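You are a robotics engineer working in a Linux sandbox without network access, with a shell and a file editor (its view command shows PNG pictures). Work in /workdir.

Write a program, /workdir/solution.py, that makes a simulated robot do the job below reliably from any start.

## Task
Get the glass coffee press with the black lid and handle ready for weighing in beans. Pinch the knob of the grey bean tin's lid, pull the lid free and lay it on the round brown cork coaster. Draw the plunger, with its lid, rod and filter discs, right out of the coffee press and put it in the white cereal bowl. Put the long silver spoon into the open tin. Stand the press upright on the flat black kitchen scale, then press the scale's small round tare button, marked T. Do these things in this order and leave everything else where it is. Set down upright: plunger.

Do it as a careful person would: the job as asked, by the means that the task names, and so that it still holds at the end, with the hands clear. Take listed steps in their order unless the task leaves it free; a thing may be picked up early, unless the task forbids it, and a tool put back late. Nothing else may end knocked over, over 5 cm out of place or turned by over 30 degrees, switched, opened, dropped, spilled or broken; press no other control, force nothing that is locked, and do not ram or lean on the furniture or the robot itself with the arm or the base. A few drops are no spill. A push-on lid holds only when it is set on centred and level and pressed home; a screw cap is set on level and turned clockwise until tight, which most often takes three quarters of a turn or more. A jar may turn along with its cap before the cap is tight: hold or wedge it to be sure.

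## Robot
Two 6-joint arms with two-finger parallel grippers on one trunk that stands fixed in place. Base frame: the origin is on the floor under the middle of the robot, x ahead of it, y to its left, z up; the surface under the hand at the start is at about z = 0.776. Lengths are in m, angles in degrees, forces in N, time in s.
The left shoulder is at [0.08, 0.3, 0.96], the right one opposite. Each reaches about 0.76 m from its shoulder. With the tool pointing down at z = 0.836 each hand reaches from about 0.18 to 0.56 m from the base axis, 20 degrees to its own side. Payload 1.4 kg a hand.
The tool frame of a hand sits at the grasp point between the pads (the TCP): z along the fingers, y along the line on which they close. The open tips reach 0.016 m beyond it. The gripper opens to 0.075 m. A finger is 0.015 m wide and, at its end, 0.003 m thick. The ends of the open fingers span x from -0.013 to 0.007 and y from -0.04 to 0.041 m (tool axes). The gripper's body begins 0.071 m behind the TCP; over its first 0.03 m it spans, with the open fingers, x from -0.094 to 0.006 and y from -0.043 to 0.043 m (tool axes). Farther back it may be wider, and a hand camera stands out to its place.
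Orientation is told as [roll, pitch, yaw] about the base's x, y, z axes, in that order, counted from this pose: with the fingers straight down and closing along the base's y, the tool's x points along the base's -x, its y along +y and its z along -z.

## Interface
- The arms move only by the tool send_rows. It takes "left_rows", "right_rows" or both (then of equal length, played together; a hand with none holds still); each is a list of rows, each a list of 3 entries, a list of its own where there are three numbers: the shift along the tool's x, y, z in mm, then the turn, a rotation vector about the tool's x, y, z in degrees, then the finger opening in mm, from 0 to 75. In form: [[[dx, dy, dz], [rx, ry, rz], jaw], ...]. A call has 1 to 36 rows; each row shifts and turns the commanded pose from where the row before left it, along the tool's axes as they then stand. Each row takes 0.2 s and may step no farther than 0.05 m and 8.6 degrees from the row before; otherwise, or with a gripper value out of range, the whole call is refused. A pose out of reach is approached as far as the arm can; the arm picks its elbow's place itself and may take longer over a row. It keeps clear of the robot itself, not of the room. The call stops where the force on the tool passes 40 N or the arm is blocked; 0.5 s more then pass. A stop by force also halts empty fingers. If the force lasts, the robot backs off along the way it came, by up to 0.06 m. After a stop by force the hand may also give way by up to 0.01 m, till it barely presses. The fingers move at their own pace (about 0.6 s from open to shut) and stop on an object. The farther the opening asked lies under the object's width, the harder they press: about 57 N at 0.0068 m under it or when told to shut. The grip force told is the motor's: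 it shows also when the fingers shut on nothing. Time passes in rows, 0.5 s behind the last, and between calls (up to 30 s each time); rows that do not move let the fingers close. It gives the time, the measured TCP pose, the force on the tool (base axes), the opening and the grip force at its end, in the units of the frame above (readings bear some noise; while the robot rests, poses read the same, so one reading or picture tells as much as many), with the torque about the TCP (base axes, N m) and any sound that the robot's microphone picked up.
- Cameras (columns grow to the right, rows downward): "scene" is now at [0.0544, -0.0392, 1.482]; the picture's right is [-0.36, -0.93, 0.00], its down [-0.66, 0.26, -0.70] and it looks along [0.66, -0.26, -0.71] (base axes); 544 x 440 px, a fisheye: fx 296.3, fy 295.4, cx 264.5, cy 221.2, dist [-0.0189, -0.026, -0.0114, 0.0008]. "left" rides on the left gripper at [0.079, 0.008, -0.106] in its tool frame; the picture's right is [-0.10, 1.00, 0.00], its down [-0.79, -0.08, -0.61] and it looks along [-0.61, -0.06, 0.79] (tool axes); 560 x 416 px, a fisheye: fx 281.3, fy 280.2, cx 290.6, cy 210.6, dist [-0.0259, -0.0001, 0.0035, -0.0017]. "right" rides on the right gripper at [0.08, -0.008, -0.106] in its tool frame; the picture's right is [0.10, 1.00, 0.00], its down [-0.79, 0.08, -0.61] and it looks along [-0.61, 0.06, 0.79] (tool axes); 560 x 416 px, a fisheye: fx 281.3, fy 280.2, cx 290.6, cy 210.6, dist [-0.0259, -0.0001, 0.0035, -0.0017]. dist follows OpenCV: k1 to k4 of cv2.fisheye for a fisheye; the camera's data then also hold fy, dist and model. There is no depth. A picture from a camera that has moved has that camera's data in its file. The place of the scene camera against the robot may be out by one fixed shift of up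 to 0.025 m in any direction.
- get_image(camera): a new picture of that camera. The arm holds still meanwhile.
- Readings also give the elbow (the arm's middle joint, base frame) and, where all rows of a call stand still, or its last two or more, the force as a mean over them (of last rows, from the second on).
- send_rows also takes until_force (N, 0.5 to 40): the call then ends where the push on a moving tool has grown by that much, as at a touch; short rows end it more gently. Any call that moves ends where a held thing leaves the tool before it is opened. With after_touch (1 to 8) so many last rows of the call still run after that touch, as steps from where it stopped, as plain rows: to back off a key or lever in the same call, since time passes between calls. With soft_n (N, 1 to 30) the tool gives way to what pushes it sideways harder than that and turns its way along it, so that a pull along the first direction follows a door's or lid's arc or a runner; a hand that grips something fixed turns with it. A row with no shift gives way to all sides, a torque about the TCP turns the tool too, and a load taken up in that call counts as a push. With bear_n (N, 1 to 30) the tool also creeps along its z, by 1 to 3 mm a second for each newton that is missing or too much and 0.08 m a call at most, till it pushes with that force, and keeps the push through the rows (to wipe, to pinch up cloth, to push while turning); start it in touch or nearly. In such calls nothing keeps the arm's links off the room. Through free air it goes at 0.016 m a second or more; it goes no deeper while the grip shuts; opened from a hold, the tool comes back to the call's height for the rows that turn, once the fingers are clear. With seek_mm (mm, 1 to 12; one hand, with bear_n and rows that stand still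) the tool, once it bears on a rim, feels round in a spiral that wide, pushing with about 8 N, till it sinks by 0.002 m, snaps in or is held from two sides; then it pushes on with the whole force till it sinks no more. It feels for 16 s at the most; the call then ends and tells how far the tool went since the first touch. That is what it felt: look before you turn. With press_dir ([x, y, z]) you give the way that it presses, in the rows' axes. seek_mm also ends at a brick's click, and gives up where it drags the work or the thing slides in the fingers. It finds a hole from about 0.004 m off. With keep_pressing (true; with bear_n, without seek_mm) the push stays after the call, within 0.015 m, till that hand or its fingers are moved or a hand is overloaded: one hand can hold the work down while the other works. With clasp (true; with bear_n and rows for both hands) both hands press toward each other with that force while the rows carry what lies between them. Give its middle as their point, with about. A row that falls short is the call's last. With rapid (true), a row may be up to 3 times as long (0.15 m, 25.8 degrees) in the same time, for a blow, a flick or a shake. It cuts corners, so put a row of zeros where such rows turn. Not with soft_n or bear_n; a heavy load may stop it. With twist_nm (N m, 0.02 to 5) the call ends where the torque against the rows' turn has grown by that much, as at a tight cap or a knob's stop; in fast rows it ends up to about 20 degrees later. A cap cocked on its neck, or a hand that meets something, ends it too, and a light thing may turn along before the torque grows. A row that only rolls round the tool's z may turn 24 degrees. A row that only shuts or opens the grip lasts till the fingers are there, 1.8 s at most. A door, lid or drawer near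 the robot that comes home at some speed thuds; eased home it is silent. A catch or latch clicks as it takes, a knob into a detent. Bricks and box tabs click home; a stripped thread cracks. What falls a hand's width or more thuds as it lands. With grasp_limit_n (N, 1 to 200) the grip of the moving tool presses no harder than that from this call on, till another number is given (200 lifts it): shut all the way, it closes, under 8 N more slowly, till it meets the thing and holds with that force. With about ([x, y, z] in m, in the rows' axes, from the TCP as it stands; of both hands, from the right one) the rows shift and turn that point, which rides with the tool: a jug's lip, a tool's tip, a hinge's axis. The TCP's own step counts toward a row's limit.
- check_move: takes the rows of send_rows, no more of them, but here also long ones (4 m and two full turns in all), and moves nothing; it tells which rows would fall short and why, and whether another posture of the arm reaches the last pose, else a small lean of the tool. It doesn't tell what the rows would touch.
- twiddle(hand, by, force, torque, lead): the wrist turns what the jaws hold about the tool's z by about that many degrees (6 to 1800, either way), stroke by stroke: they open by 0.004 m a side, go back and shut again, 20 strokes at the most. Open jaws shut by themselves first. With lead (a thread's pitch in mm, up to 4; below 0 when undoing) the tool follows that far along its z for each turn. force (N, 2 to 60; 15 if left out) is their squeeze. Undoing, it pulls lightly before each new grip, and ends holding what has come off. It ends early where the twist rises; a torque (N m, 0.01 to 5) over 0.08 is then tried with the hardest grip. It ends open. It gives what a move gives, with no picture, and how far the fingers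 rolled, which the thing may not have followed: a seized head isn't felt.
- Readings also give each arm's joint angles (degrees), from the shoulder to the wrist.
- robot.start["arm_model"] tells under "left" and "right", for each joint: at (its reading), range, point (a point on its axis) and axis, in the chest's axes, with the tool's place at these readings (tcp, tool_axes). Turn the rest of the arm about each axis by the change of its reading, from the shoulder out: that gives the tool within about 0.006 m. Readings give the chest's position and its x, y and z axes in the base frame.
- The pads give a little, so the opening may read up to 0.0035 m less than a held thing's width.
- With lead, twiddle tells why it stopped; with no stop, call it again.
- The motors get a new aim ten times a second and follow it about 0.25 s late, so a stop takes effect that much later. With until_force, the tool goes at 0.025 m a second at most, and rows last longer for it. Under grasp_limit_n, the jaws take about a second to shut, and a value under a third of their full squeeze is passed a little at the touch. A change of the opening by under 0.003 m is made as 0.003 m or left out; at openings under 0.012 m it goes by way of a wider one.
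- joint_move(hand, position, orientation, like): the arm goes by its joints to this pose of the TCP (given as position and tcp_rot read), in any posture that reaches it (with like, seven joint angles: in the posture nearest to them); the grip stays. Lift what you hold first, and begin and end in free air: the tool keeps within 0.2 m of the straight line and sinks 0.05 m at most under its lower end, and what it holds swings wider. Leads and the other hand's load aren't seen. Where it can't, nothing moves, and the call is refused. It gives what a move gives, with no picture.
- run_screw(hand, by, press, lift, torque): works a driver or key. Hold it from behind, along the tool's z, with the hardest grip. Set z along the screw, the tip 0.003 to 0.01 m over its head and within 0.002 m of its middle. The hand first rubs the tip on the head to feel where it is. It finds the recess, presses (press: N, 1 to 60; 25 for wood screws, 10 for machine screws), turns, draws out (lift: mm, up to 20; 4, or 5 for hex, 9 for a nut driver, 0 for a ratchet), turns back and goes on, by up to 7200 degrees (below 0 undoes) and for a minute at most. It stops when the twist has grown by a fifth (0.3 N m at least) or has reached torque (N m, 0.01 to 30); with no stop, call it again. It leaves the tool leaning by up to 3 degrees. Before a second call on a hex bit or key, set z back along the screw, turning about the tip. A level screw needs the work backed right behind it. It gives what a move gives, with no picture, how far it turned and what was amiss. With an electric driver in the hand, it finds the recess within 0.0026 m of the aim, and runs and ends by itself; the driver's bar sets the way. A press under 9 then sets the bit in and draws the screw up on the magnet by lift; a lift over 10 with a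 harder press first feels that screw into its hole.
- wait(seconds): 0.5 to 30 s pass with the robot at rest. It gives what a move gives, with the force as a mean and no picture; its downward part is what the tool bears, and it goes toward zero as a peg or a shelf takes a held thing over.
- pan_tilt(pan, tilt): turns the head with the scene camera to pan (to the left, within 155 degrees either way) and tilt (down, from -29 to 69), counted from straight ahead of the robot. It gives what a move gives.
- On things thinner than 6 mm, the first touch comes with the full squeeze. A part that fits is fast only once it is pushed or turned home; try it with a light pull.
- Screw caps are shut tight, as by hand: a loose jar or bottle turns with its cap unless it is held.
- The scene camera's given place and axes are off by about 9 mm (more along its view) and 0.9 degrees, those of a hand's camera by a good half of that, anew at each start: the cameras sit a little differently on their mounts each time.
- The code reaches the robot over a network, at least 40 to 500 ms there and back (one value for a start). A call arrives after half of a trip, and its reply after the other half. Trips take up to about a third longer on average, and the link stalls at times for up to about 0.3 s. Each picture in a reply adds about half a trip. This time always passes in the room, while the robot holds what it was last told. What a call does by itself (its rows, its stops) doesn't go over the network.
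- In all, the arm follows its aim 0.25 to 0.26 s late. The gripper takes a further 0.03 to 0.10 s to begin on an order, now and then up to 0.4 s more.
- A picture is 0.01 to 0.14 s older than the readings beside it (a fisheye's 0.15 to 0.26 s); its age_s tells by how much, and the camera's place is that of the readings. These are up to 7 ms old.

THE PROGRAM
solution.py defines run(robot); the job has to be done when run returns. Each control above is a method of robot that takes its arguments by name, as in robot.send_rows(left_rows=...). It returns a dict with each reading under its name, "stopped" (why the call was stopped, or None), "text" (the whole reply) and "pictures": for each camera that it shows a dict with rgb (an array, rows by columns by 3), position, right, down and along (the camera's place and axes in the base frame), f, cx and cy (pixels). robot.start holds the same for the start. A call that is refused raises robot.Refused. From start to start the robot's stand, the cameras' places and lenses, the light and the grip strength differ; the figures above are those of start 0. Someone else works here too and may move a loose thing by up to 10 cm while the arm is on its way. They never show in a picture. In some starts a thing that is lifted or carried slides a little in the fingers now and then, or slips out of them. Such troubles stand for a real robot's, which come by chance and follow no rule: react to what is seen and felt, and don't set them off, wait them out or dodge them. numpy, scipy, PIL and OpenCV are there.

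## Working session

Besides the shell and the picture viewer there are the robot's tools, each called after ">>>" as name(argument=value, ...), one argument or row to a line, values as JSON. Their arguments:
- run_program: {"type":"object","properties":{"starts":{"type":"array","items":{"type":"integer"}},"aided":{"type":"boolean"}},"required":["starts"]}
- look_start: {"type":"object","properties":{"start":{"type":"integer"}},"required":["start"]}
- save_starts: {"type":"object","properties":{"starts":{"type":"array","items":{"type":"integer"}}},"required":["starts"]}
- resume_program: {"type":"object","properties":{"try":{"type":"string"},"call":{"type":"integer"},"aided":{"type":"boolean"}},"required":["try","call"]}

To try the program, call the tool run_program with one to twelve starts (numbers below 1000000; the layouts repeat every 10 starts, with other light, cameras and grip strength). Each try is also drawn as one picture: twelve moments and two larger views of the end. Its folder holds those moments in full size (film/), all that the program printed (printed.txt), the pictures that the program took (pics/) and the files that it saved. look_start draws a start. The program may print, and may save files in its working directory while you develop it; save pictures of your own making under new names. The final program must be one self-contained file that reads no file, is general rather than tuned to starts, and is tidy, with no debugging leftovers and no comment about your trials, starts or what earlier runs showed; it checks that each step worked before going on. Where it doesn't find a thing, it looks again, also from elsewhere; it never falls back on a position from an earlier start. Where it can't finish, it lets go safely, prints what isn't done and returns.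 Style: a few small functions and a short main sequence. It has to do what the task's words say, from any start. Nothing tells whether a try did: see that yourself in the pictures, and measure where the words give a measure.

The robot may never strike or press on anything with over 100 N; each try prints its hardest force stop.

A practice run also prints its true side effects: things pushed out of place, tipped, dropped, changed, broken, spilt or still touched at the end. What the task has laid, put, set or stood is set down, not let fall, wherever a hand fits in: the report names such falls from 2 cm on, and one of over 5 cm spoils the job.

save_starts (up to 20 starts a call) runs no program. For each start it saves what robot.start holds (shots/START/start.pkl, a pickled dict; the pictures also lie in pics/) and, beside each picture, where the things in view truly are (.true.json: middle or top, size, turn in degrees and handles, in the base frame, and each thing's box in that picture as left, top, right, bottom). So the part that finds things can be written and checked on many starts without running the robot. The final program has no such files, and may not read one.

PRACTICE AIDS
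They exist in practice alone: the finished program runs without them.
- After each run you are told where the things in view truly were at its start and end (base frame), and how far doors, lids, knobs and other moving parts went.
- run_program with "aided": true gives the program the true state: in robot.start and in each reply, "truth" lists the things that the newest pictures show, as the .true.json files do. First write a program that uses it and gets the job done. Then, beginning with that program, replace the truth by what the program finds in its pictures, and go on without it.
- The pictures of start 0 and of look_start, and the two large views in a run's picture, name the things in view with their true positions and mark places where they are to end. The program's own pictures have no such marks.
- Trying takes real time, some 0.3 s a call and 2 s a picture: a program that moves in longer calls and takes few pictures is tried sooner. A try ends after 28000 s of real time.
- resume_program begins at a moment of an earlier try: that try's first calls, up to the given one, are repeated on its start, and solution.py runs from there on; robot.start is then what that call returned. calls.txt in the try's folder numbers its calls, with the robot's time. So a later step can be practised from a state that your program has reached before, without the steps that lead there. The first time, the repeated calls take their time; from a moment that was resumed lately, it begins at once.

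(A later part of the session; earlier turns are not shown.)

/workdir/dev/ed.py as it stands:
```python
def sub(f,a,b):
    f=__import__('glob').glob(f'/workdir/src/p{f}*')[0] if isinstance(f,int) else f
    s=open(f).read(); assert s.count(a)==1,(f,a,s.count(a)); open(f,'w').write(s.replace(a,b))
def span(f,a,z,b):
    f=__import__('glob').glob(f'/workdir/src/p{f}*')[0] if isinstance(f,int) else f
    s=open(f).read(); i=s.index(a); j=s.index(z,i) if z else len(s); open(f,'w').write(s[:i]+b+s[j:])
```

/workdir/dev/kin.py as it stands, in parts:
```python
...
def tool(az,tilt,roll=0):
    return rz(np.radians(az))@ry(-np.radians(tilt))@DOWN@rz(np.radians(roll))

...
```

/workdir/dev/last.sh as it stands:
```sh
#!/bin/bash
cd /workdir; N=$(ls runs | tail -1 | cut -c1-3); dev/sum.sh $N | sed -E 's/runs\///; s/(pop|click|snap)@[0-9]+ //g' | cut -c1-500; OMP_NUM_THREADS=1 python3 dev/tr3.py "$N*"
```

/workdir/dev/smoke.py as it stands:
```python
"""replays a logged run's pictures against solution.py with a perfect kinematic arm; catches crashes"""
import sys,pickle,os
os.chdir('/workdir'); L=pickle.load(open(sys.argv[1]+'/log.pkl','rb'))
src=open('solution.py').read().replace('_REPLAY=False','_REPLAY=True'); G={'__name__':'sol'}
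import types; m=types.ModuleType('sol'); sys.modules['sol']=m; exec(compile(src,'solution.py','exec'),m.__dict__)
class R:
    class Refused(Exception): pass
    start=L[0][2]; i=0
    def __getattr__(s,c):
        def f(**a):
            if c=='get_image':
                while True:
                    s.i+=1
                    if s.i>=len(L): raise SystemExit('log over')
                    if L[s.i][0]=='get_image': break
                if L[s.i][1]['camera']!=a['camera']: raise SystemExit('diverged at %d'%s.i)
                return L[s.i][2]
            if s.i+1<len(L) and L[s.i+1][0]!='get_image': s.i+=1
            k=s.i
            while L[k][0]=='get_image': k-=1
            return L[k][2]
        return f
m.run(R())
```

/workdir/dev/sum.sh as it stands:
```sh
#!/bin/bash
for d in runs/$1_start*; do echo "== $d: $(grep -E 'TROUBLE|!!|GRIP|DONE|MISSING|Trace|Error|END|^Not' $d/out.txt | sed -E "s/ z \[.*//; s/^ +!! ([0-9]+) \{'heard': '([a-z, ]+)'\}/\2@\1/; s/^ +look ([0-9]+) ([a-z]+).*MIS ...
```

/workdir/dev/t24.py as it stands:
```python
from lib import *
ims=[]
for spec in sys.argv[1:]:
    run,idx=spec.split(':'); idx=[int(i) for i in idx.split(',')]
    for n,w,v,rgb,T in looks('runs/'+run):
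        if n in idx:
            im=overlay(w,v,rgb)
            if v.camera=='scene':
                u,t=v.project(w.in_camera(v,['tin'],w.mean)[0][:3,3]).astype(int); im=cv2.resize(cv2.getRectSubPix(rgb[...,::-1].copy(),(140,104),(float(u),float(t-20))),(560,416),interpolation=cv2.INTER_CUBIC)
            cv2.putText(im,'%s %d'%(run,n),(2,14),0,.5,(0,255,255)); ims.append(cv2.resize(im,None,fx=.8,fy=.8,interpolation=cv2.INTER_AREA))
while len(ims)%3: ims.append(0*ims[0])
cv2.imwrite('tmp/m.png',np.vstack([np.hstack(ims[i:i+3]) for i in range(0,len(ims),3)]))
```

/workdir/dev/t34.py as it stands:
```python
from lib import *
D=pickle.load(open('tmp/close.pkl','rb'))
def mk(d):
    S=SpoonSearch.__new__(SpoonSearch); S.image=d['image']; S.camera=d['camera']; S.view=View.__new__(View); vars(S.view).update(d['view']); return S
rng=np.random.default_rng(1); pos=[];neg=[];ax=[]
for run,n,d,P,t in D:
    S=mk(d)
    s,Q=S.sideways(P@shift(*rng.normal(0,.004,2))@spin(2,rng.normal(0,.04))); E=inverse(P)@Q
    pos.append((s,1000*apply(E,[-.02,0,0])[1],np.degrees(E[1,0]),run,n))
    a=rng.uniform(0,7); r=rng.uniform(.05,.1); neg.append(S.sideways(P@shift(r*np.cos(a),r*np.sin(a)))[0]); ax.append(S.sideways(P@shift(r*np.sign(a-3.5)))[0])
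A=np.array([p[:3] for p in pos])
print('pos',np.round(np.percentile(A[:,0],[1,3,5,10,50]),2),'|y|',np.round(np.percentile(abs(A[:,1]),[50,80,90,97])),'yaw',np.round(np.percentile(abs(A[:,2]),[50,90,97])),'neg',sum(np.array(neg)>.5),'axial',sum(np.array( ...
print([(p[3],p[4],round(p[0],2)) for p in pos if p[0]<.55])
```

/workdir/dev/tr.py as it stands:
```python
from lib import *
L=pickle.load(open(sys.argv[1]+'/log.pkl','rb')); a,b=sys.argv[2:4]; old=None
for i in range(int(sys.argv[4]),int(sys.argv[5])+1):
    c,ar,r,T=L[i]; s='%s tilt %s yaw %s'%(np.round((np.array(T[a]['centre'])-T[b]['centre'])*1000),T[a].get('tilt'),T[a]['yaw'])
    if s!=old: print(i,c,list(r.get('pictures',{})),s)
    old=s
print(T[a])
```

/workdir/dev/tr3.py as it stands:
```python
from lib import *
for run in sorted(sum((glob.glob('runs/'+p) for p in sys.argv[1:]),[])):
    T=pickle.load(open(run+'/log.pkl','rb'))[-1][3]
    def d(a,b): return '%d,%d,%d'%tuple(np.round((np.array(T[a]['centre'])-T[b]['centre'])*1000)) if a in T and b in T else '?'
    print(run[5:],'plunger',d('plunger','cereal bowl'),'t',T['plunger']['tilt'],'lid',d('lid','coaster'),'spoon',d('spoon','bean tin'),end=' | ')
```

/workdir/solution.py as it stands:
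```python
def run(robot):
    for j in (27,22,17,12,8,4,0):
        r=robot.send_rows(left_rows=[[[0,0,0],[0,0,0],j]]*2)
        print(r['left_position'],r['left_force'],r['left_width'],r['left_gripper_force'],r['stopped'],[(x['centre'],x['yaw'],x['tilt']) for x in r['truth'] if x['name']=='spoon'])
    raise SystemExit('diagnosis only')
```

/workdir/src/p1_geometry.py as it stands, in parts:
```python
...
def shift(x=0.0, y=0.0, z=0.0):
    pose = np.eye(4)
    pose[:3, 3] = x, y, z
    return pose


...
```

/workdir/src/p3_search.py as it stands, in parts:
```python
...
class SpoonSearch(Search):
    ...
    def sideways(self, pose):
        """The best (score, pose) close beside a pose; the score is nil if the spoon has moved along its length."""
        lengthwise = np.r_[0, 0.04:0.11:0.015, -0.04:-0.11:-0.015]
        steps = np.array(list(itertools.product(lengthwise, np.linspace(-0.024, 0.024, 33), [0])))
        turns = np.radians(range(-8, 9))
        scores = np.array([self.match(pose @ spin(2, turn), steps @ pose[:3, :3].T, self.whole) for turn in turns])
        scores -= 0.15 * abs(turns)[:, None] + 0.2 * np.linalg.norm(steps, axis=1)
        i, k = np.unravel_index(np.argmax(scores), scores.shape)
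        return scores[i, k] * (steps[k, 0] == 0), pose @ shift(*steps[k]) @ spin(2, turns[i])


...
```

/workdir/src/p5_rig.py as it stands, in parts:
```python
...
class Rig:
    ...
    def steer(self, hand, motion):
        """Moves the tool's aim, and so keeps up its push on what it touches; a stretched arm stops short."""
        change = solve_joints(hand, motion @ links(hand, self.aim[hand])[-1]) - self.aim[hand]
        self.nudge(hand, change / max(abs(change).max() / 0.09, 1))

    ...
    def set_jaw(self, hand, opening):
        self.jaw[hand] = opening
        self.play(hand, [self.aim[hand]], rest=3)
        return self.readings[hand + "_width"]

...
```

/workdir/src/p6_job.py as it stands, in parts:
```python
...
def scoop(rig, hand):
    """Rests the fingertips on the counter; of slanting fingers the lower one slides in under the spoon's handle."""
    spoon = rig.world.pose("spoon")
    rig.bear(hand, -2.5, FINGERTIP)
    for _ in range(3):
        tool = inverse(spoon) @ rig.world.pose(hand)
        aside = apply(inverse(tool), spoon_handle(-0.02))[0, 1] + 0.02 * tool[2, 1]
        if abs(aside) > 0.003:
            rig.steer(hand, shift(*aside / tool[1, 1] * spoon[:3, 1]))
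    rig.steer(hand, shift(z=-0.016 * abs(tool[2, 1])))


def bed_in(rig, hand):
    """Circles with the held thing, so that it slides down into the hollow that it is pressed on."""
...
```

>>> resume_program(
  try="031_start11",
  call=99,
  aided=true,
)

```text
start 11: the program crashed; ended at 187 s after 7 calls; force stops 0; side effects: coffee spoon is still touched; picture: runs/032_start11/film.png
truly, at the start (base frame, m): bean tin middle [0.584, -0.191, 0.826], turned -95.0 degrees; plunger middle [0.565, -0.41, 0.905], turned -95.0 degrees; cereal bowl middle [0.58, -0.592, 0.815], turned -95.0 degrees; spoon middle [0.675, -0.068, 0.79], turned -95.0 degrees; coffee press middle [0.563, -0.437, 0.868], turned -95.0 degrees; kitchen scale pan top [0.808, -0.361, 0.799], turned -95.0 degrees; lid middle [0.584, -0.191, 0.879], turned -95.0 degrees; coaster middle [0.509, -0.064, 0.784], turned -95.0 degrees; clear plastic bag middle [0.728, 0.328, 0.782], its own corners [[0.593, 0.483, 0.784], [0.605, 0.159, 0.783], [0.863, 0.168, 0.784], [0.851, 0.493, 0.783]], 100% lying open; kitchen scale middle [0.79, -0.359, 0.79], turned -95.0 degrees; saucer middle [0.682, 0.599, 0.792], turned -15.0 degrees
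truly, at the end (base frame, m): bean tin middle [0.584, -0.191, 0.826], turned -95.0 degrees; plunger middle [0.581, -0.593, 0.898], turned -120.0 degrees; cereal bowl middle [0.581, -0.593, 0.815], turned -95.0 degrees; spoon middle [0.676, -0.067, 0.792], turned -110.0 degrees; coffee press middle [0.563, -0.437, 0.868], turned -95.0 degrees; kitchen scale pan top [0.808, -0.361, 0.799], turned -95.0 degrees; lid middle [0.511, -0.062, 0.809], turned -75.0 degrees; coaster middle [0.51, -0.064, 0.784], turned -95.0 degrees; kitchen scale middle [0.79, -0.359, 0.79], turned -95.0 degrees; clear plastic bag middle [0.728, 0.328, 0.782], its own corners [[0.593, 0.483, 0.784], [0.605, 0.159, 0.783], [0.863, 0.168, 0.784], [0.851, 0.493, 0.783]], 100% lying open
truly, parts that move: kettle switch turns from 0 (shut) to 14 (open) degrees: 0 at the start, 0 to 0 on the way, 0 at the end; kettle lid turns from 0 (shut) to 82 (open) degrees: -0 at the start, -0 to -0 on the way, -0 at the end; top cutlery unit drawer slides from 0 (shut) to 437 (open) mm: 0 at the start, 0 to 0 on the way, 0 at the end
[0.6788, -0.0479, 0.8013] [-9.7, 4.6, 7.9] 0.0264 0.1 None [([0.678, -0.069, 0.79], -96.0, 14)]
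[0.6782, -0.0472, 0.7995] [-5.3, 3.2, 8.0] 0.0212 0.1 None [([0.68, -0.069, 0.79], -97.0, 14)]
[0.678, -0.0472, 0.7979] [-4.2, 1.3, 6.9] 0.0172 0.1 None [([0.68, -0.069, 0.79], -98.0, 14)]
[0.6777, -0.0471, 0.7959] [-7.2, 3.0, 7.1] 0.012 0.0 None [([0.681, -0.069, 0.79], -99.0, 14)]
[0.6775, -0.0467, 0.7946] [-8.0, 3.7, 7.4] 0.008 0.0 None [([0.681, -0.069, 0.79], -99.0, 14)]
[0.6792, -0.0462, 0.7929] [-4.4, 1.3, 5.2] 0.0036 0.0 None [([0.675, -0.067, 0.792], -110.0, 26)]
[0.6795, -0.0464, 0.7931] [-6.8, 3.3, 5.6] 0.0016 59.2 None [([0.676, -0.067, 0.792], -110.0, 36)]
diagnosis only
```

```bash
cd /workdir/dev; export OMP_NUM_THREADS=1; python - <<'E'
from ed import *
sub(3,'''        lengthwise = np.r_[0, 0.04:0.11:0.015, -0.04:-0.11:-0.015]
        steps = np.array(list(itertools.product(lengthwise, np.linspace(-0.024, 0.024, 33), [0])))
''','''        steps = np.array(list(itertools.product(np.linspace(-0.1, 0.1, 21), np.linspace(-0.024, 0.024, 33), [0])))
''')
sub(3,"scores[i, k] * (steps[k, 0] == 0), pose @ shift(*steps[k]) @","scores[i, k] * (abs(steps[k, 0]) < 0.035), pose @ shift(y=steps[k, 1]) @")
sub(6,'''    rig.steer(hand, shift(z=-0.016 * abs(tool[2, 1])))
''','''    rig.steer(hand, shift(z=-0.016 * abs(tool[2, 1])))
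    for opening in (24, 16, 8):
        rig.set_jaw(hand, opening)
''')
E
cd ..; python -W ignore dev/t34.py; cat src/p*.py dev/debug.py > solution.py; python dev/smoke.py runs/031_start5 | grep -E "Error|Trace|END"
```

```text
pos [0.58 0.59 0.61 0.63 0.68] |y| [ 3.  8. 13. 19.] yaw [1. 3. 4.] neg 8 axial 4
[]
END cpu 31
```

>>> run_program(
  starts=[9,11,54,66,94,95,223,224],
  aided=true,
)

```text
start 9: the program ran to its end; ended at 303 s after 169 calls; force stops 0; side effects: none; picture: runs/033_start9/film.png
truly, at the start (base frame, m): bean tin middle [0.569, -0.204, 0.827], turned -97.0 degrees; plunger middle [0.543, -0.422, 0.905], turned -97.0 degrees; cereal bowl middle [0.551, -0.605, 0.816], turned -97.0 degrees; spoon middle [0.664, -0.084, 0.791], turned -97.0 degrees; coffee press middle [0.54, -0.449, 0.868], turned -97.0 degrees; kitchen scale pan top [0.788, -0.381, 0.8], turned -97.0 degrees; lid middle [0.569, -0.204, 0.88], turned -97.0 degrees; coaster middle [0.499, -0.075, 0.785], turned -97.0 degrees; clear plastic bag middle [0.731, 0.31, 0.782], its own corners [[0.602, 0.469, 0.784], [0.603, 0.145, 0.783], [0.861, 0.145, 0.784], [0.86, 0.47, 0.784]], 100% lying open; kitchen scale middle [0.77, -0.379, 0.791], turned -97.0 degrees; saucer middle [0.695, 0.582, 0.792], turned -17.0 degrees
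truly, at the end (base frame, m): bean tin middle [0.569, -0.203, 0.827], turned -97.0 degrees; plunger middle [0.552, -0.605, 0.898], turned -121.0 degrees; cereal bowl middle [0.551, -0.605, 0.816], turned -97.0 degrees; spoon middle [0.574, -0.175, 0.857], turned -113.0 degrees; coffee press middle [0.786, -0.406, 0.886], turned -108.0 degrees; kitchen scale pan top [0.788, -0.381, 0.8], turned -97.0 degrees; kitchen scale tare button middle [0.678, -0.424, 0.801], slid to -0.0 (shut 0.0, open 0.002)
truly, parts that move: kitchen scale tare button slides from 0 (shut) to 2 (open) mm: -0 at the start, -0 to 2 on the way, -0 at the end; kettle switch turns from 0 (shut) to 14 (open) degrees: 0 at the start, 0 to 0 on the way, 0 at the end; kettle lid turns from 0 (shut) to 82 (open) degrees: -0 at the start, -0 to -0 on the way, -0 at the end; top cutlery unit drawer slides from 0 (shut) to 437 (open) mm: 0 at the start, 0 to 0 on the way, 0 at the end; second cutlery unit drawer slides from 0 (shut) to 437 (open) mm: 0 at the start, 0 to 0 on the way, 0 at the end

start 11: the program ran to its end; ended at 351 s after 201 calls; force stops 1, the hardest at 40 N; side effects: none; picture: runs/033_start11/film.png
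truly, at the start (base frame, m): bean tin middle [0.584, -0.191, 0.826], turned -95.0 degrees; plunger middle [0.565, -0.41, 0.905], turned -95.0 degrees; cereal bowl middle [0.58, -0.592, 0.815], turned -95.0 degrees; spoon middle [0.675, -0.068, 0.79], turned -95.0 degrees; coffee press middle [0.563, -0.437, 0.868], turned -95.0 degrees; kitchen scale pan top [0.808, -0.361, 0.799], turned -95.0 degrees; lid middle [0.584, -0.191, 0.879], turned -95.0 degrees; coaster middle [0.509, -0.064, 0.784], turned -95.0 degrees; clear plastic bag middle [0.728, 0.328, 0.782], its own corners [[0.593, 0.483, 0.784], [0.605, 0.159, 0.783], [0.863, 0.168, 0.784], [0.851, 0.493, 0.783]], 100% lying open; kitchen scale middle [0.79, -0.359, 0.79], turned -95.0 degrees; saucer middle [0.682, 0.599, 0.792], turned -15.0 degrees
truly, at the end (base frame, m): bean tin middle [0.584, -0.191, 0.826], turned -94.0 degrees; plunger middle [0.579, -0.595, 0.898], turned -121.0 degrees; cereal bowl middle [0.58, -0.593, 0.815], turned -94.0 degrees; spoon middle [0.586, -0.16, 0.858], turned -115.0 degrees; coffee press middle [0.81, -0.387, 0.886], turned -105.0 degrees; kitchen scale pan top [0.808, -0.361, 0.799], turned -95.0 degrees; kitchen scale tare button middle [0.7, -0.407, 0.801], slid to -0.0 (shut 0.0, open 0.002)
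truly, parts that move: kitchen scale tare button slides from 0 (shut) to 2 (open) mm: -0 at the start, -0 to 1.2 on the way, -0 at the end; kettle switch turns from 0 (shut) to 14 (open) degrees: 0 at the start, 0 to 0 on the way, 0 at the end; kettle lid turns from 0 (shut) to 82 (open) degrees: -0 at the start, -0 to -0 on the way, -0 at the end; top cutlery unit drawer slides from 0 (shut) to 437 (open) mm: 0 at the start, 0 to 0 on the way, 0 at the end; second cutlery unit drawer slides from 0 (shut) to 437 (open) mm: 0 at the start, 0 to 0 on the way, 0 at the end

start 54: the program ran to its end; ended at 339 s after 171 calls; force stops 0; side effects: none; picture: runs/033_start54/film.png
truly, at the start (base frame, m): bean tin middle [0.594, -0.144, 0.828], turned -90.0 degrees; plunger middle [0.595, -0.364, 0.906], turned -90.0 degrees; cereal bowl middle [0.626, -0.544, 0.817], turned -90.0 degrees; spoon middle [0.674, -0.014, 0.792], turned -90.0 degrees; coffee press middle [0.595, -0.391, 0.869], turned -90.0 degrees; kitchen scale pan top [0.833, -0.294, 0.801], turned -90.0 degrees; lid middle [0.594, -0.144, 0.881], turned -90.0 degrees; coaster middle [0.509, -0.025, 0.786], turned -90.0 degrees; clear plastic bag middle [0.692, 0.385, 0.784], its own corners [[0.544, 0.528, 0.785], [0.585, 0.206, 0.784], [0.841, 0.238, 0.786], [0.8, 0.56, 0.785]], 100% lying open; kitchen scale middle [0.815, -0.294, 0.792], turned -90.0 degrees; saucer middle [0.623, 0.651, 0.793], turned -10.0 degrees
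truly, at the end (base frame, m): bean tin middle [0.595, -0.144, 0.828], turned -88.0 degrees; plunger middle [0.627, -0.545, 0.899], turned -99.0 degrees; cereal bowl middle [0.626, -0.544, 0.817], turned -90.0 degrees; spoon middle [0.594, -0.114, 0.859], turned -108.0 degrees; coffee press middle [0.824, -0.322, 0.887], turned -101.0 degrees; kitchen scale pan top [0.833, -0.294, 0.801], turned -90.0 degrees; kitchen scale tare button middle [0.729, -0.349, 0.802], slid to -0.0 (shut 0.0, open 0.002)
truly, parts that move: kitchen scale tare button slides from 0 (shut) to 2 (open) mm: -0 at the start, -0 to 1.8 on the way, -0 at the end; kettle switch turns from 0 (shut) to 14 (open) degrees: 0 at the start, 0 to 0 on the way, 0 at the end; kettle lid turns from 0 (shut) to 82 (open) degrees: -0 at the start, -0 to -0 on the way, -0 at the end; top cutlery unit drawer slides from 0 (shut) to 437 (open) mm: 0 at the start, 0 to 0 on the way, 0 at the end; second cutlery unit drawer slides from 0 (shut) to 437 (open) mm: 0 at the start, 0 to 0 on the way, 0 at the end

start 66: the program ran to its end; ended at 338 s after 171 calls; force stops 0; side effects: none; picture: runs/033_start66/film.png
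truly, at the start (base frame, m): bean tin middle [0.578, -0.165, 0.828], turned -91.0 degrees; plunger middle [0.573, -0.385, 0.906], turned -91.0 degrees; cereal bowl middle [0.599, -0.565, 0.817], turned -91.0 degrees; spoon middle [0.661, -0.037, 0.792], turned -91.0 degrees; coffee press middle [0.573, -0.412, 0.869], turned -91.0 degrees; kitchen scale pan top [0.813, -0.32, 0.801], turned -91.0 degrees; lid middle [0.578, -0.165, 0.881], turned -91.0 degrees; coaster middle [0.496, -0.043, 0.786], turned -91.0 degrees; clear plastic bag middle [0.689, 0.362, 0.783], its own corners [[0.545, 0.509, 0.785], [0.578, 0.185, 0.784], [0.834, 0.211, 0.785], [0.802, 0.534, 0.785]], 100% lying open; kitchen scale middle [0.795, -0.32, 0.792], turned -91.0 degrees; saucer middle [0.626, 0.63, 0.793], turned -11.0 degrees
truly, at the end (base frame, m): bean tin middle [0.578, -0.164, 0.828], turned -90.0 degrees; plunger middle [0.599, -0.566, 0.899], turned -102.0 degrees; cereal bowl middle [0.599, -0.566, 0.817], turned -91.0 degrees; spoon middle [0.578, -0.131, 0.861], turned -111.0 degrees; coffee press middle [0.81, -0.345, 0.887], turned -100.0 degrees; kitchen scale pan top [0.813, -0.32, 0.801], turned -91.0 degrees; kitchen scale tare button middle [0.708, -0.373, 0.802], slid to -0.0 (shut 0.0, open 0.002)
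truly, parts that move: kitchen scale tare button slides from 0 (shut) to 2 (open) mm: -0 at the start, -0 to 2 on the way, -0 at the end; kettle switch turns from 0 (shut) to 14 (open) degrees: 0 at the start, 0 to 0 on the way, 0 at the end; kettle lid turns from 0 (shut) to 82 (open) degrees: -0 at the start, -0 to -0 on the way, -0 at the end; top cutlery unit drawer slides from 0 (shut) to 437 (open) mm: 0 at the start, 0 to 0 on the way, 0 at the end; second cutlery unit drawer slides from 0 (shut) to 437 (open) mm: 0 at the start, 0 to 0 on the way, 0 at the end

start 94: the program ran to its end; ended at 407 s after 203 calls; force stops 1, the hardest at 40 N; side effects: none; picture: runs/033_start94/film.png
truly, at the start (base frame, m): bean tin middle [0.594, -0.144, 0.827], turned -90.0 degrees; plunger middle [0.595, -0.364, 0.905], turned -90.0 degrees; cereal bowl middle [0.626, -0.544, 0.816], turned -90.0 degrees; spoon middle [0.674, -0.014, 0.791], turned -90.0 degrees; coffee press middle [0.595, -0.391, 0.868], turned -90.0 degrees; kitchen scale pan top [0.833, -0.294, 0.8], turned -90.0 degrees; lid middle [0.594, -0.144, 0.88], turned -90.0 degrees; coaster middle [0.509, -0.025, 0.785], turned -90.0 degrees; clear plastic bag middle [0.692, 0.385, 0.783], its own corners [[0.544, 0.528, 0.784], [0.585, 0.206, 0.783], [0.841, 0.238, 0.785], [0.8, 0.56, 0.784]], 100% lying open; saucer middle [0.623, 0.651, 0.792], turned -10.0 degrees; kitchen scale middle [0.815, -0.294, 0.791], turned -90.0 degrees
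truly, at the end (base frame, m): bean tin middle [0.595, -0.141, 0.827], turned -88.0 degrees; plunger middle [0.627, -0.545, 0.898], turned -100.0 degrees; cereal bowl middle [0.626, -0.544, 0.816], turned -90.0 degrees; spoon middle [0.594, -0.111, 0.859], turned -107.0 degrees; coffee press middle [0.822, -0.32, 0.886], turned -101.0 degrees; kitchen scale pan top [0.833, -0.294, 0.8], turned -90.0 degrees; kitchen scale tare button middle [0.729, -0.349, 0.801], slid to -0.0 (shut 0.0, open 0.002)
truly, parts that move: kitchen scale tare button slides from 0 (shut) to 2 (open) mm: -0 at the start, -0 to 2 on the way, -0 at the end; kettle switch turns from 0 (shut) to 14 (open) degrees: 0 at the start, 0 to 0 on the way, 0 at the end; kettle lid turns from 0 (shut) to 82 (open) degrees: -0 at the start, -0 to -0 on the way, -0 at the end; top cutlery unit drawer slides from 0 (shut) to 437 (open) mm: 0 at the start, 0 to 0 on the way, 0 at the end; second cutlery unit drawer slides from 0 (shut) to 437 (open) mm: 0 at the start, 0 to 0 on the way, 0 at the end

start 95: the program ran to its end; ended at 411 s after 210 calls; force stops 1, the hardest at 40 N; side effects: none; picture: runs/033_start95/film.png
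truly, at the start (base frame, m): bean tin middle [0.591, -0.162, 0.827], turned -91.0 degrees; plunger middle [0.586, -0.382, 0.906], turned -91.0 degrees; cereal bowl middle [0.612, -0.563, 0.816], turned -91.0 degrees; spoon middle [0.674, -0.034, 0.791], turned -91.0 degrees; coffee press middle [0.585, -0.409, 0.869], turned -91.0 degrees; kitchen scale pan top [0.825, -0.317, 0.8], turned -91.0 degrees; lid middle [0.591, -0.162, 0.88], turned -91.0 degrees; coaster middle [0.508, -0.04, 0.785], turned -91.0 degrees; clear plastic bag middle [0.702, 0.365, 0.783], its own corners [[0.558, 0.511, 0.785], [0.591, 0.188, 0.784], [0.847, 0.214, 0.785], [0.815, 0.537, 0.784]], 100% lying open; saucer middle [0.64, 0.632, 0.793], turned -11.0 degrees; kitchen scale middle [0.807, -0.317, 0.791], turned -91.0 degrees
truly, at the end (base frame, m): bean tin middle [0.59, -0.161, 0.827], turned -93.0 degrees; plunger middle [0.612, -0.564, 0.899], turned -110.0 degrees; cereal bowl middle [0.611, -0.563, 0.816], turned -91.0 degrees; spoon middle [0.612, -0.144, 0.858], turned -135.0 degrees; coffee press middle [0.8, -0.345, 0.887], turned -73.0 degrees; kitchen scale tare button middle [0.72, -0.37, 0.802], slid to -0.0 (shut 0.0, open 0.002); kitchen scale middle [0.807, -0.317, 0.791], turned -91.0 degrees; kettle lid middle [0.824, -0.704, 0.997], turned to -0.0 degrees (shut 0.0, open 82.0); kettle base plug middle [1.019, -0.602, 0.952], turned -91.0 degrees; kettle base middle [0.825, -0.701, 0.794], turned -111.0 degrees; kettle base cord middle [0.979, -0.625, 0.821]; kettle middle [0.813, -0.73, 0.896], turned -111.0 degrees; top cutlery unit drawer middle [0.677, -0.708, 0.663], slid to 0.0 (shut 0.0, open 0.437); mug middle [0.606, -0.813, 0.83], turned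 -151.0 degrees
truly, parts that move: kitchen scale tare button slides from 0 (shut) to 2 (open) mm: -0 at the start, -0 to -0 on the way, -0 at the end; kettle switch turns from 0 (shut) to 14 (open) degrees: 0 at the start, 0 to 0 on the way, 0 at the end; kettle lid turns from 0 (shut) to 82 (open) degrees: -0 at the start, -0 to -0 on the way, -0 at the end; top cutlery unit drawer slides from 0 (shut) to 437 (open) mm: 0 at the start, 0 to 0 on the way, 0 at the end; dry goods cupboard door turns from 0 (shut) to 90 (open) degrees: 0 at the start, 0 to 0 on the way, 0 at the end; second cutlery unit drawer slides from 0 (shut) to 437 (open) mm: 0 at the start, 0 to 0 on the way, 0 at the end

start 223: the program ran to its end; ended at 280 s after 133 calls; force stops 0; side effects: none; picture: runs/033_start223/film.png
truly, at the start (base frame, m): bean tin middle [0.491, 0.282, 0.827], turned -51.0 degrees; plunger middle [0.631, 0.112, 0.905], turned -51.0 degrees; cereal bowl middle [0.768, -0.008, 0.816], turned -51.0 degrees; spoon middle [0.471, 0.434, 0.791], turned -51.0 degrees; coffee press middle [0.648, 0.092, 0.868], turned -51.0 degrees; kitchen scale pan top [0.77, 0.317, 0.8], turned -51.0 degrees; clear plastic bag middle [0.232, 0.755, 0.783], its own corners [[0.028, 0.772, 0.784], [0.263, 0.548, 0.783], [0.441, 0.734, 0.785], [0.206, 0.959, 0.784]], 100% lying open; coaster middle [0.349, 0.321, 0.785], turned -51.0 degrees; saucer middle [0.011, 0.917, 0.792], turned 29.0 degrees; lid middle [0.491, 0.282, 0.88], turned -51.0 degrees
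truly, at the end (base frame, m): bean tin middle [0.492, 0.281, 0.827], turned -50.0 degrees; plunger middle [0.765, -0.01, 0.898], turned -71.0 degrees; cereal bowl middle [0.768, -0.008, 0.816], turned -51.0 degrees; spoon middle [0.526, 0.281, 0.861], turned -178.0 degrees; coffee press middle [0.648, 0.092, 0.868], turned -51.0 degrees; kitchen scale pan top [0.77, 0.317, 0.8], turned -51.0 degrees; lid middle [0.352, 0.323, 0.81], turned -41.0 degrees; coaster middle [0.352, 0.326, 0.785], turned -51.0 degrees; clear plastic bag middle [0.232, 0.755, 0.783], its own corners [[0.028, 0.772, 0.784], [0.263, 0.548, 0.783], [0.441, 0.734, 0.785], [0.206, 0.959, 0.784]], 100% lying open
truly, parts that move: kitchen scale tare button slides from 0 (shut) to 2 (open) mm: -0 at the start, -0 to -0 on the way, -0 at the end; kettle switch turns from 0 (shut) to 14 (open) degrees: 0 at the start, 0 to 0 on the way, 0 at the end; kettle lid turns from 0 (shut) to 82 (open) degrees: -0 at the start, -0 to -0 on the way, -0 at the end; top cutlery unit drawer slides from 0 (shut) to 437 (open) mm: 0 at the start, 0 to 0 on the way, 0 at the end

start 224: the program ran to its end; ended at 309 s after 173 calls; force stops 0; side effects: none; picture: runs/033_start224/film.png
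truly, at the start (base frame, m): bean tin middle [0.493, 0.105, 0.824], turned -90.0 degrees; plunger middle [0.494, -0.115, 0.902], turned -90.0 degrees; cereal bowl middle [0.525, -0.295, 0.813], turned -90.0 degrees; spoon middle [0.573, 0.236, 0.788], turned -90.0 degrees; coffee press middle [0.494, -0.142, 0.865], turned -90.0 degrees; kitchen scale pan top [0.732, -0.044, 0.797], turned -90.0 degrees; kitchen scale tare button middle [0.628, -0.099, 0.798], slid to -0.0 (shut 0.0, open 0.002); coaster middle [0.408, 0.225, 0.782], turned -90.0 degrees; lid middle [0.493, 0.105, 0.877], turned -90.0 degrees; mug middle [0.526, -0.545, 0.826], turned -150.0 degrees; top cutlery unit drawer middle [0.594, -0.438, 0.66], slid to 0.0 (shut 0.0, open 0.437); kettle middle [0.731, -0.457, 0.893], turned -110.0 degrees; kettle base middle [0.741, -0.427, 0.79], turned -110.0 degrees; kettle lid middle [0.741, -0.43, 0.993], turned to -0.0 degrees (shut 0.0, open 82.0); clear plastic bag middle [0.591, 0.635, 0.78], its own corners [[0.443, 0.778, 0.781], [0.484, 0.455, 0.78], [0.74, 0.488, 0.782], [0.699, 0.81, 0.781]], 100% lying open; kitchen scale middle [0.714, -0.044, 0.788], turned -90.0 degrees
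truly, at the end (base frame, m): bean tin middle [0.493, 0.105, 0.824], turned -90.0 degrees; plunger middle [0.526, -0.294, 0.895], turned -120.0 degrees; cereal bowl middle [0.525, -0.295, 0.813], turned -90.0 degrees; spoon middle [0.522, 0.096, 0.856], turned 168.0 degrees; coffee press middle [0.741, -0.071, 0.883], turned -80.0 degrees; kitchen scale tare button middle [0.628, -0.099, 0.798], slid to -0.0 (shut 0.0, open 0.002); mug middle [0.526, -0.545, 0.826], turned -150.0 degrees; mug middle [0.466, -0.733, 0.826], turned -90.0 degrees; lid middle [0.41, 0.226, 0.807], turned -80.0 degrees; coaster middle [0.409, 0.224, 0.782], turned -90.0 degrees
truly, parts that move: kitchen scale tare button slides from 0 (shut) to 2 (open) mm: -0 at the start, -0 to 1.4 on the way, -0 at the end; top cutlery unit drawer slides from 0 (shut) to 437 (open) mm: 0 at the start, 0 to 0 on the way, 0 at the end; kettle lid turns from 0 (shut) to 82 (open) degrees: -0 at the start, -0 to -0 on the way, -0 at the end; second cutlery unit drawer slides from 0 (shut) to 437 (open) mm: 0 at the start, 0 to 0 on the way, 0 at the end; kettle switch turns from 0 (shut) to 14 (open) degrees: 0 at the start, 0 to 0 on the way, 0 at the end
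```

```bash
cd /workdir; dev/last.sh
```

```text
== 033_start11: r [lid] r [plunger] l !!100 T: stopped in row 2 (left hand): the force on the tool passed its limit at 40 N (the readings are from after the stop) T: the fingers missed the spoon l [spoon] r [press] [tare] END cpu 45 
== 033_start223: l [lid] r [plunger] l [spoon] T: no arm reaches both the press and the scale Not done (no arm reaches both the press and the scale): standing the press on the scale; taring the scale END cpu 35 
== 033_start224: l [lid] r [plunger] l [spoon] r [press] [tare] END cpu 36 
== 033_start54: r [lid] r [plunger] l [spoon] r [press] [tare] END cpu 33 
== 033_start66: r [lid] r [plunger] l [spoon] r [press] [tare] END cpu 34 
== 033_start9: r [lid] r [plunger] l [spoon] r [press] [tare] END cpu 34 
== 033_start94: r [lid] r [plunger] l !!104 T: stopped in row 1 (left hand): the force on the tool passed its limit at 40 N (the readings are from after the stop) T: the fingers missed the spoon l [spoon] r [press] [tare] END cpu 44 
== 033_start95: r [lid] r [plunger] l T: the spoon isn't where it was r !!127 T: stopped in row 1 (right hand): the force on the tool passed its limit at 40 N (the readings are from after the stop) T: the fingers missed the spoon r [spoon] r T: there is no free way for the right arm Not done (there is no free way for the right arm): standing the press on the scale; taring the scale T: there is no free way for the right arm END cpu 70 
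033_start11 plunger -1,-2,83 t 3 lid 0,6,25 spoon 2,31,32 | 033_start223 plunger -3,-2,82 t 3 lid 0,-3,25 spoon 34,0,34 | 033_start224 plunger 1,1,82 t 1 lid 1,2,25 spoon 29,-9,32 | 033_start54 plunger 1,-1,82 t 2 lid 0,4,25 spoon -1,30,31 | 033_start66 plunger 0,0,82 t 1 lid -3,8,25 spoon 0,33,33 | 033_start9 plunger 1,0,82 t 1 lid 2,2,25 spoon 5,28,30 | 033_start94 plunger 1,-1,82 t 2 lid 2,4,25 spoon -1,30,32 | 033_start95 plunger 1,-1,83 t 2 lid 0,4,25 spoon 22,17,31 | 
```

```bash
cd /workdir; export OMP_NUM_THREADS=1; for s in 11 94 95; do grep -B7 -m1 "passed its limit" runs/033_start$s/out.txt | cut -c1-140; echo; done; awk '/GRIP press/{f=1} f' runs/033_start95/out.txt | cut -c1-150 | sed -n '1p;17,32p'
```

```text
    . move 93 l 169.4 err [ 1 -1  7] 0.5 lag [ 0.3 -1.3  0.6 -0.6  0.5  0.3] Fz 0.9 w 0.0324 q [ 28  70  57   0  97 102]
    . bear 94 l 170.7 -2.5 lag [ 0.1 -2.3 -0.4 -3.1 -0.1  0.6] Fz 4.7 w 0.0324 q [ 28  71  57   1  96 102]
    . steer [ 9. -1.  0.] [0.6714, -0.0476, 0.8038] [-14.5, 6.2, 6.8]
    . steer [ 5. -0.  0.] [0.6744, -0.0486, 0.8043] [-10.0, 5.1, 7.6]
    . steer [  0.   0. -12.] [0.6782, -0.0504, 0.8032] [-11.9, 6.1, 7.4]
    . set_jaw 98 l 176.4 24 lag [ 0.2 -3.5 -0.2 -1.7 -0.8  0.5] Fz 7.4 w 0.024 q [ 27  75  48   5  95 101]
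    . set_jaw 99 l 177.9 16 lag [ 0.2 -3.1 -0.5 -1.8 -0.7  0.2] Fz 7.2 w 0.016 q [ 27  75  48   5  95 101]
    !! 100 {'stopped': 'stopped in row 2 (left hand): the force on the tool passed its limit at 40 N (the readings are from after the stop);

  spoon True 0.69 (1,3,-2 y-1)
    . move 98 l 204.2 err [0 0 7] 0.1 lag [ 0.2 -1.3  0.2  0.3  0.4  0.5] Fz 1.9 w 0.0325 q [ 22  78  30  37  91 106]
    . bear 99 l 205.6 -2.5 lag [ 0.1 -2.7  0.2 -2.2 -0.6  0.3] Fz 6.0 w 0.0322 q [ 22  78  31  37  91 106]
    . steer [ 5. -0.  0.] [0.6729, 0.0121, 0.8032] [-2.5, 0.9, 5.5]
    . steer [ 4. -0.  0.] [0.6718, 0.0113, 0.8036] [-6.8, 3.1, 6.5]
    . steer [ 5. -0.  0.] [0.6708, 0.0115, 0.803] [-1.8, 0.8, 10.7]
    . steer [ 0.  0. -9.] [0.6707, 0.011, 0.8018] [-3.5, 3.0, 13.1]
    !! 104 {'stopped': 'stopped in row 1 (left hand): the force on the tool passed its limit at 40 N (the readings are from after the stop);

    . move 120 r 245.1 err [0 0 7] 0.1 lag [ 0.2 -1.5  0.6  0.2  0.  -0.4] Fz 2.1 w 0.0323 q [ 37  67  48  30  93 -74]
    . bear 121 r 246.4 -2.5 lag [ 0.2 -2.2 -0.9 -0.9  0.6 -0.6] Fz 4.9 w 0.0323 q [ 37  68  48  30  93 -74]
    . steer [5. 1. 0.] [0.6017, 0.0375, 0.8077] [-9.0, -5.5, 5.6]
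    . steer [4. 1. 0.] [0.6024, 0.0378, 0.8076] [-8.7, -5.4, 7.4]
    . steer [4. 1. 0.] [0.6031, 0.0383, 0.8075] [-9.5, -5.5, 6.9]
    . steer [ 0.  0. -9.] [0.603, 0.0382, 0.8071] [-6.3, -2.3, 10.8]
    . set_jaw 126 r 253.8 24 lag [ 0.6 -3.9  0.3  1.7  0.7  0. ] Fz 11.3 w 0.0245 q [ 36  72  37  38  93 -73]
    !! 127 {'stopped': 'stopped in row 1 (right hand): the force on the tool passed its limit at 40 N (the readings are from after the stop)

GRIP press right z [ 0.    0.98 -0.17] cpu 53
    . move 198 r 392.1 err [1 0 6] 0.7 lag [ 0.2  1.3  0.8  5.5  0.3 -1.7] Fz -3.6 w 0.0136 q [ -7  71  39 -10  95  -1]
    . move 199 r 393.8 err [ 1  0 10] 1.0 lag [ 0.1  1.1  0.4  5.7  0.2 -1.7] Fz -2.5 w 0.0136 q [ -7  72  40 -12  96  -1]
    . settle 202 r 397.2 err [2 1 8] 1.5 lag [ 0.1 -0.3  0.8  2.6  0.3 -1.2] Fz -0.4 w 0.0136 q [ -7  72  41 -13  96   0]
    . move 203 r 399.1 err [ 4 -1 23] 2.8 lag [ 0.1  0.4  0.4  4.2  0.5 -1.2] Fz 0.0 w 0.0136 q [ -7  73  41 -15  96   0]
    . bear 204 r 400.9 0.0 lag [ 0.  -1.1 -1.7 -0.8  0.2  0.7] Fz 3.1 w 0.0136 q [ -7  74  40 -14  96  -1]
    . set_jaw 206 r 404.7 14.1 lag [ 0.1 -0.  -0.5  0.8 -0.  -0. ] Fz -0.9 w 0.0146 q [ -7  73  40 -14  96  -1]
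    . set_jaw 207 r 406.2 17.6 lag [ 0.1 -0.  -0.5  0.8 -0.  -0. ] Fz -1.1 w 0.0173 q [ -7  73  40 -14  96  -1]
    . set_jaw 208 r 408.0 44 lag [ 0.  -0.  -0.5  0.7 -0.1  0. ] Fz 0.5 w 0.0445 q [ -7  73  40 -14  95  -1]
    . move 209 r 410.7 err [ 0  0 -6] 0.5 lag [-0.3  1.3 -0.9  0.7 -0.5 -0.1] Fz -1.1 w 0.0445 q [ -7  59  68 -27  96   0]
  released lid(-2,-2,0) plunger(0,-8,-1 t2/2) press(2,-3,-1 y-28) scale(2,-4,0 y0) tin(-1,-5,0) coaster(-3,-1,0) bowl(0,-8,0) spoon(-8,-6,16 y0 t75/48
  look 51 right right:0.74/111 press:0.48/192(-5,0,0 y-25 t2/0) 
TROUBLE there is no free way for the right arm
TROUBLE there is no free way for the right arm
TROUBLE there is no free way for the right arm
TROUBLE there is no free way for the right arm
TROUBLE there is no free way for the right arm
```

```bash
cd /workdir; export OMP_NUM_THREADS=1; python dev/tr.py runs/033_start95 'coffee press' 'bean tin' 180 210;  awk '/GRIP press/{f=1} f' runs/033_start95/out.txt | cut -c1-200 | sed -n '7,16p'; python dev/t24.py 033_start95:47,48,49,51; cat > solution.py <<'E'
def run(robot):
    for lim in (6,200):
      for j in (24,32,16,32,24,32,16,32):
        r=robot.send_rows(left_rows=[[[0,0,0],[0,0,0],j]]*4,grasp_limit_n=lim)
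        print(lim,j,r['time_s'],r['left_position'],r['left_force'],r['left_width'],r['stopped'])
    raise SystemExit('diagnosis only')
E
```

```text
180 joint_move [] [  -5. -248.   42.] tilt 0 yaw -91.0
190 send_rows [] [  -5. -249.   43.] tilt 2 yaw -91.0
191 send_rows [] [  -5. -248.   43.] tilt 2 yaw -91.0
192 send_rows [] [  -6. -249.   81.] tilt 3 yaw -91.0
195 send_rows [] [ 208. -179.   86.] tilt 20 yaw -100.0
198 send_rows [] [ 208. -178.   81.] tilt 20 yaw -100.0
199 send_rows [] [ 209. -179.   72.] tilt 20 yaw -100.0
200 send_rows [] [ 210. -179.   72.] tilt 20 yaw -100.0
202 send_rows [] [ 210. -179.   72.] tilt 19 yaw -100.0
203 send_rows [] [ 212. -179.   71.] tilt 18 yaw -100.0
204 send_rows [] [ 212. -181.   71.] tilt 18 yaw -100.0
206 send_rows [] [ 209. -186.   60.] tilt 0 yaw -72.0
208 send_rows [] [ 210. -184.   60.] tilt 0 yaw -73.0
{'name': 'coffee press', 'centre': [0.8, -0.345, 0.887], 'size': [0.154, 0.096, 0.173], 'yaw': -73.0, 'tilt': 0, 'foot_top_z': [0.8, 0.973], 'handles': [[0.82, -0.412, 0.896]]}
    . settle 189 r 373.0 err [ 0 -1  1] 0.2 lag [-0.4 -0.7  0.5 -0.8 -0.5 -0.2] Fz 2.1 w 0.0439 q [-24  39 117 -54  68  -4]
    . set_jaw 190 r 374.9 0 lag [-0.4 -0.5  0.2 -0.1 -0.4 -0.7] Fz 1.8 w 0.0139 q [-24  39 117 -53  69  -4]
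    . bear 191 r 376.4 4.1 lag [-0.3  0.7  1.2  4.   0.3 -2.2] Fz -5.2 w 0.0136 q [-24  39 117 -53  69  -4]
    . move 192 r 378.9 err [ 0  1 -5] 0.7 lag [-0.1  2.5  1.4  3.6  0.4 -1.8] Fz -7.0 w 0.0136 q [-24  32 116 -45  69  -4]
    . set_jaw 193 r 380.4 0 lag [-0.1  2.5  1.4  3.6  0.4 -1.8] Fz -6.6 w 0.0136 q [-24  32 116 -45  69  -4]
  look 48 right plunger:0.90/81(0,-8,-1 t2/2) press:0.54/146(-2,-7,-1 y0 t2/3) scale:0.33/32w0.37(2,-4,0 y0) bowl:0.57/47(0,-8,0) 
      route room 34/36 obst 23 up 0.15 0.10 cpu 0.8
    . reach 195 r 389.1 err [1 2 8] 0.7 lag [-0.1  1.2  1.2  5.2  0.3 -1.9] Fz -2.7 w 0.0136 q [-7 71 39 -9 96 -1]
  look 49 right press:0.25/155w0.26(5,-6,9 y-1 t1/20) 
  look 50 scene lid:0.75/133(-2,-2,0) plunger:0.90/79(0,-8,-1 t2/2) press:0.33/95w0.34(5,-6,9 y-1 t1/20) scale:0.62/80(2,-4,0 y0) tin:0.66/84(-1,-5,0) 
```

View /workdir/tmp/m.png

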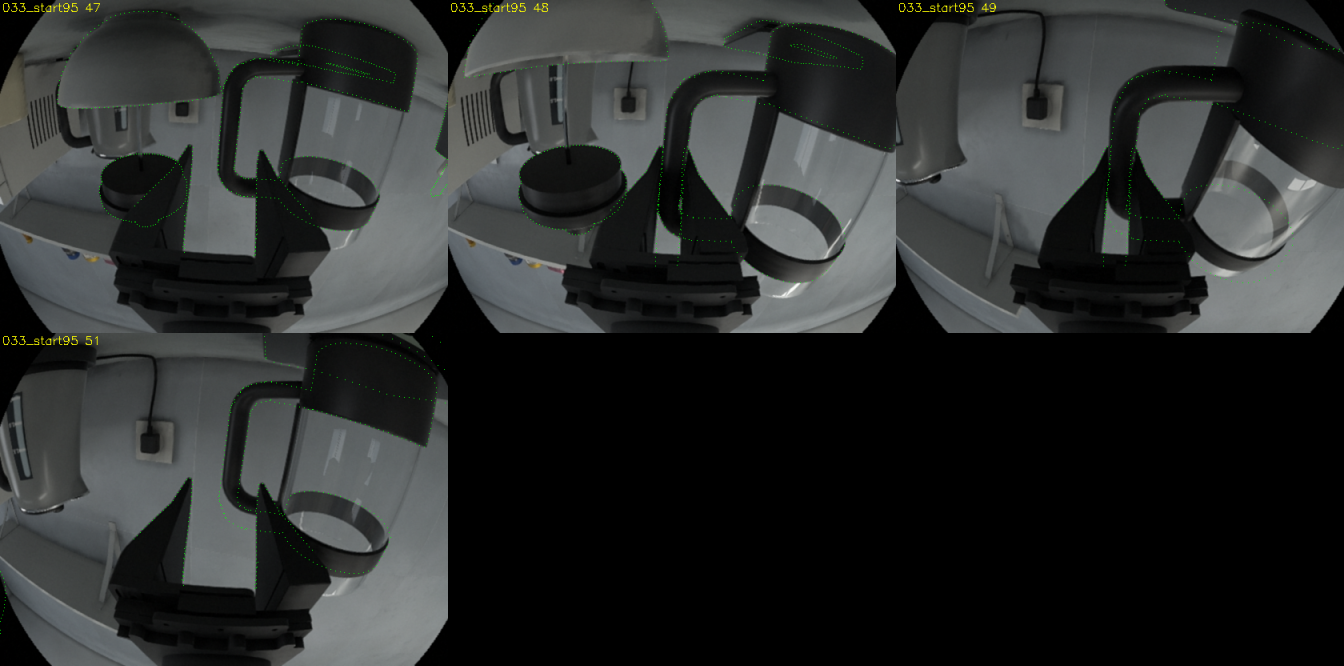

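>>> resume_program(
  try="033_start94",
  call=103,
  aided=true,
)

```text
start 94: the program crashed; ended at 243 s after 16 calls; force stops 0; side effects: none; picture: runs/034_start94/film.png
truly, at the start (base frame, m): bean tin middle [0.594, -0.144, 0.827], turned -90.0 degrees; plunger middle [0.595, -0.364, 0.905], turned -90.0 degrees; cereal bowl middle [0.626, -0.544, 0.816], turned -90.0 degrees; spoon middle [0.674, -0.014, 0.791], turned -90.0 degrees; coffee press middle [0.595, -0.391, 0.868], turned -90.0 degrees; kitchen scale pan top [0.833, -0.294, 0.8], turned -90.0 degrees; lid middle [0.594, -0.144, 0.88], turned -90.0 degrees; coaster middle [0.509, -0.025, 0.785], turned -90.0 degrees; clear plastic bag middle [0.692, 0.385, 0.783], its own corners [[0.544, 0.528, 0.784], [0.585, 0.206, 0.783], [0.841, 0.238, 0.785], [0.8, 0.56, 0.784]], 100% lying open; saucer middle [0.623, 0.651, 0.792], turned -10.0 degrees; kitchen scale middle [0.815, -0.294, 0.791], turned -90.0 degrees
truly, at the end (base frame, m): bean tin middle [0.595, -0.143, 0.827], turned -90.0 degrees; plunger middle [0.627, -0.545, 0.898], turned -100.0 degrees; cereal bowl middle [0.626, -0.544, 0.816], turned -90.0 degrees; spoon middle [0.685, -0.014, 0.791], turned -97.0 degrees; coffee press middle [0.595, -0.391, 0.868], turned -90.0 degrees; kitchen scale pan top [0.833, -0.294, 0.8], turned -90.0 degrees; lid middle [0.511, -0.021, 0.81], turned -69.0 degrees; coaster middle [0.509, -0.025, 0.785], turned -90.0 degrees; kitchen scale middle [0.815, -0.294, 0.791], turned -90.0 degrees; clear plastic bag middle [0.692, 0.385, 0.783], its own corners [[0.544, 0.528, 0.784], [0.585, 0.206, 0.783], [0.841, 0.238, 0.785], [0.8, 0.56, 0.784]], 100% lying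 open
truly, parts that move: kettle switch turns from 0 (shut) to 14 (open) degrees: 0 at the start, 0 to 0 on the way, 0 at the end; kettle lid turns from 0 (shut) to 82 (open) degrees: -0 at the start, -0 to -0 on the way, -0 at the end; top cutlery unit drawer slides from 0 (shut) to 437 (open) mm: 0 at the start, 0 to 0 on the way, 0 at the end
6 24 214.2 [0.669, 0.011, 0.7999] [-1.8, 0.5, 13.1] 0.0231 None
6 32 216.1 [0.6723, 0.0107, 0.8023] [-1.0, 1.8, 12.7] 0.032 None
6 16 218.5 [0.6704, 0.0111, 0.7983] [-4.2, 2.5, 11.9] 0.0166 None
6 32 220.3 [0.6757, 0.0113, 0.8022] [-2.6, 1.8, 10.9] 0.0315 None
6 24 222.2 [0.6754, 0.0113, 0.8005] [-1.1, 0.8, 11.1] 0.0252 None
6 32 224.0 [0.6774, 0.011, 0.8023] [-2.9, 1.5, 11.8] 0.032 None
6 16 226.4 [0.6741, 0.0122, 0.7977] [-3.8, 1.3, 11.8] 0.0161 None
6 32 228.2 [0.6805, 0.0111, 0.8028] [-0.6, 1.3, 11.0] 0.032 None
200 24 230.0 [0.679, 0.0118, 0.8006] [-1.1, 0.7, 11.4] 0.0237 None
200 32 231.8 [0.6819, 0.0118, 0.8025] [0.0, 1.3, 10.5] 0.0315 None
200 16 233.6 [0.6791, 0.0123, 0.7979] [0.0, 0.3, 10.8] 0.0161 None
200 32 235.4 [0.684, 0.012, 0.8026] [-2.2, 1.6, 9.7] 0.032 None
200 24 237.4 [0.6821, 0.0126, 0.8001] [-2.4, 1.8, 10.3] 0.0237 None
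200 32 239.2 [0.6854, 0.0128, 0.8027] [0.9, 0.4, 9.4] 0.0312 None
200 16 240.9 [0.6821, 0.0129, 0.7982] [-1.1, 1.8, 9.5] 0.0161 None
200 32 242.8 [0.6875, 0.0131, 0.8026] [0.3, 0.4, 9.7] 0.0317 None
diagnosis only
```

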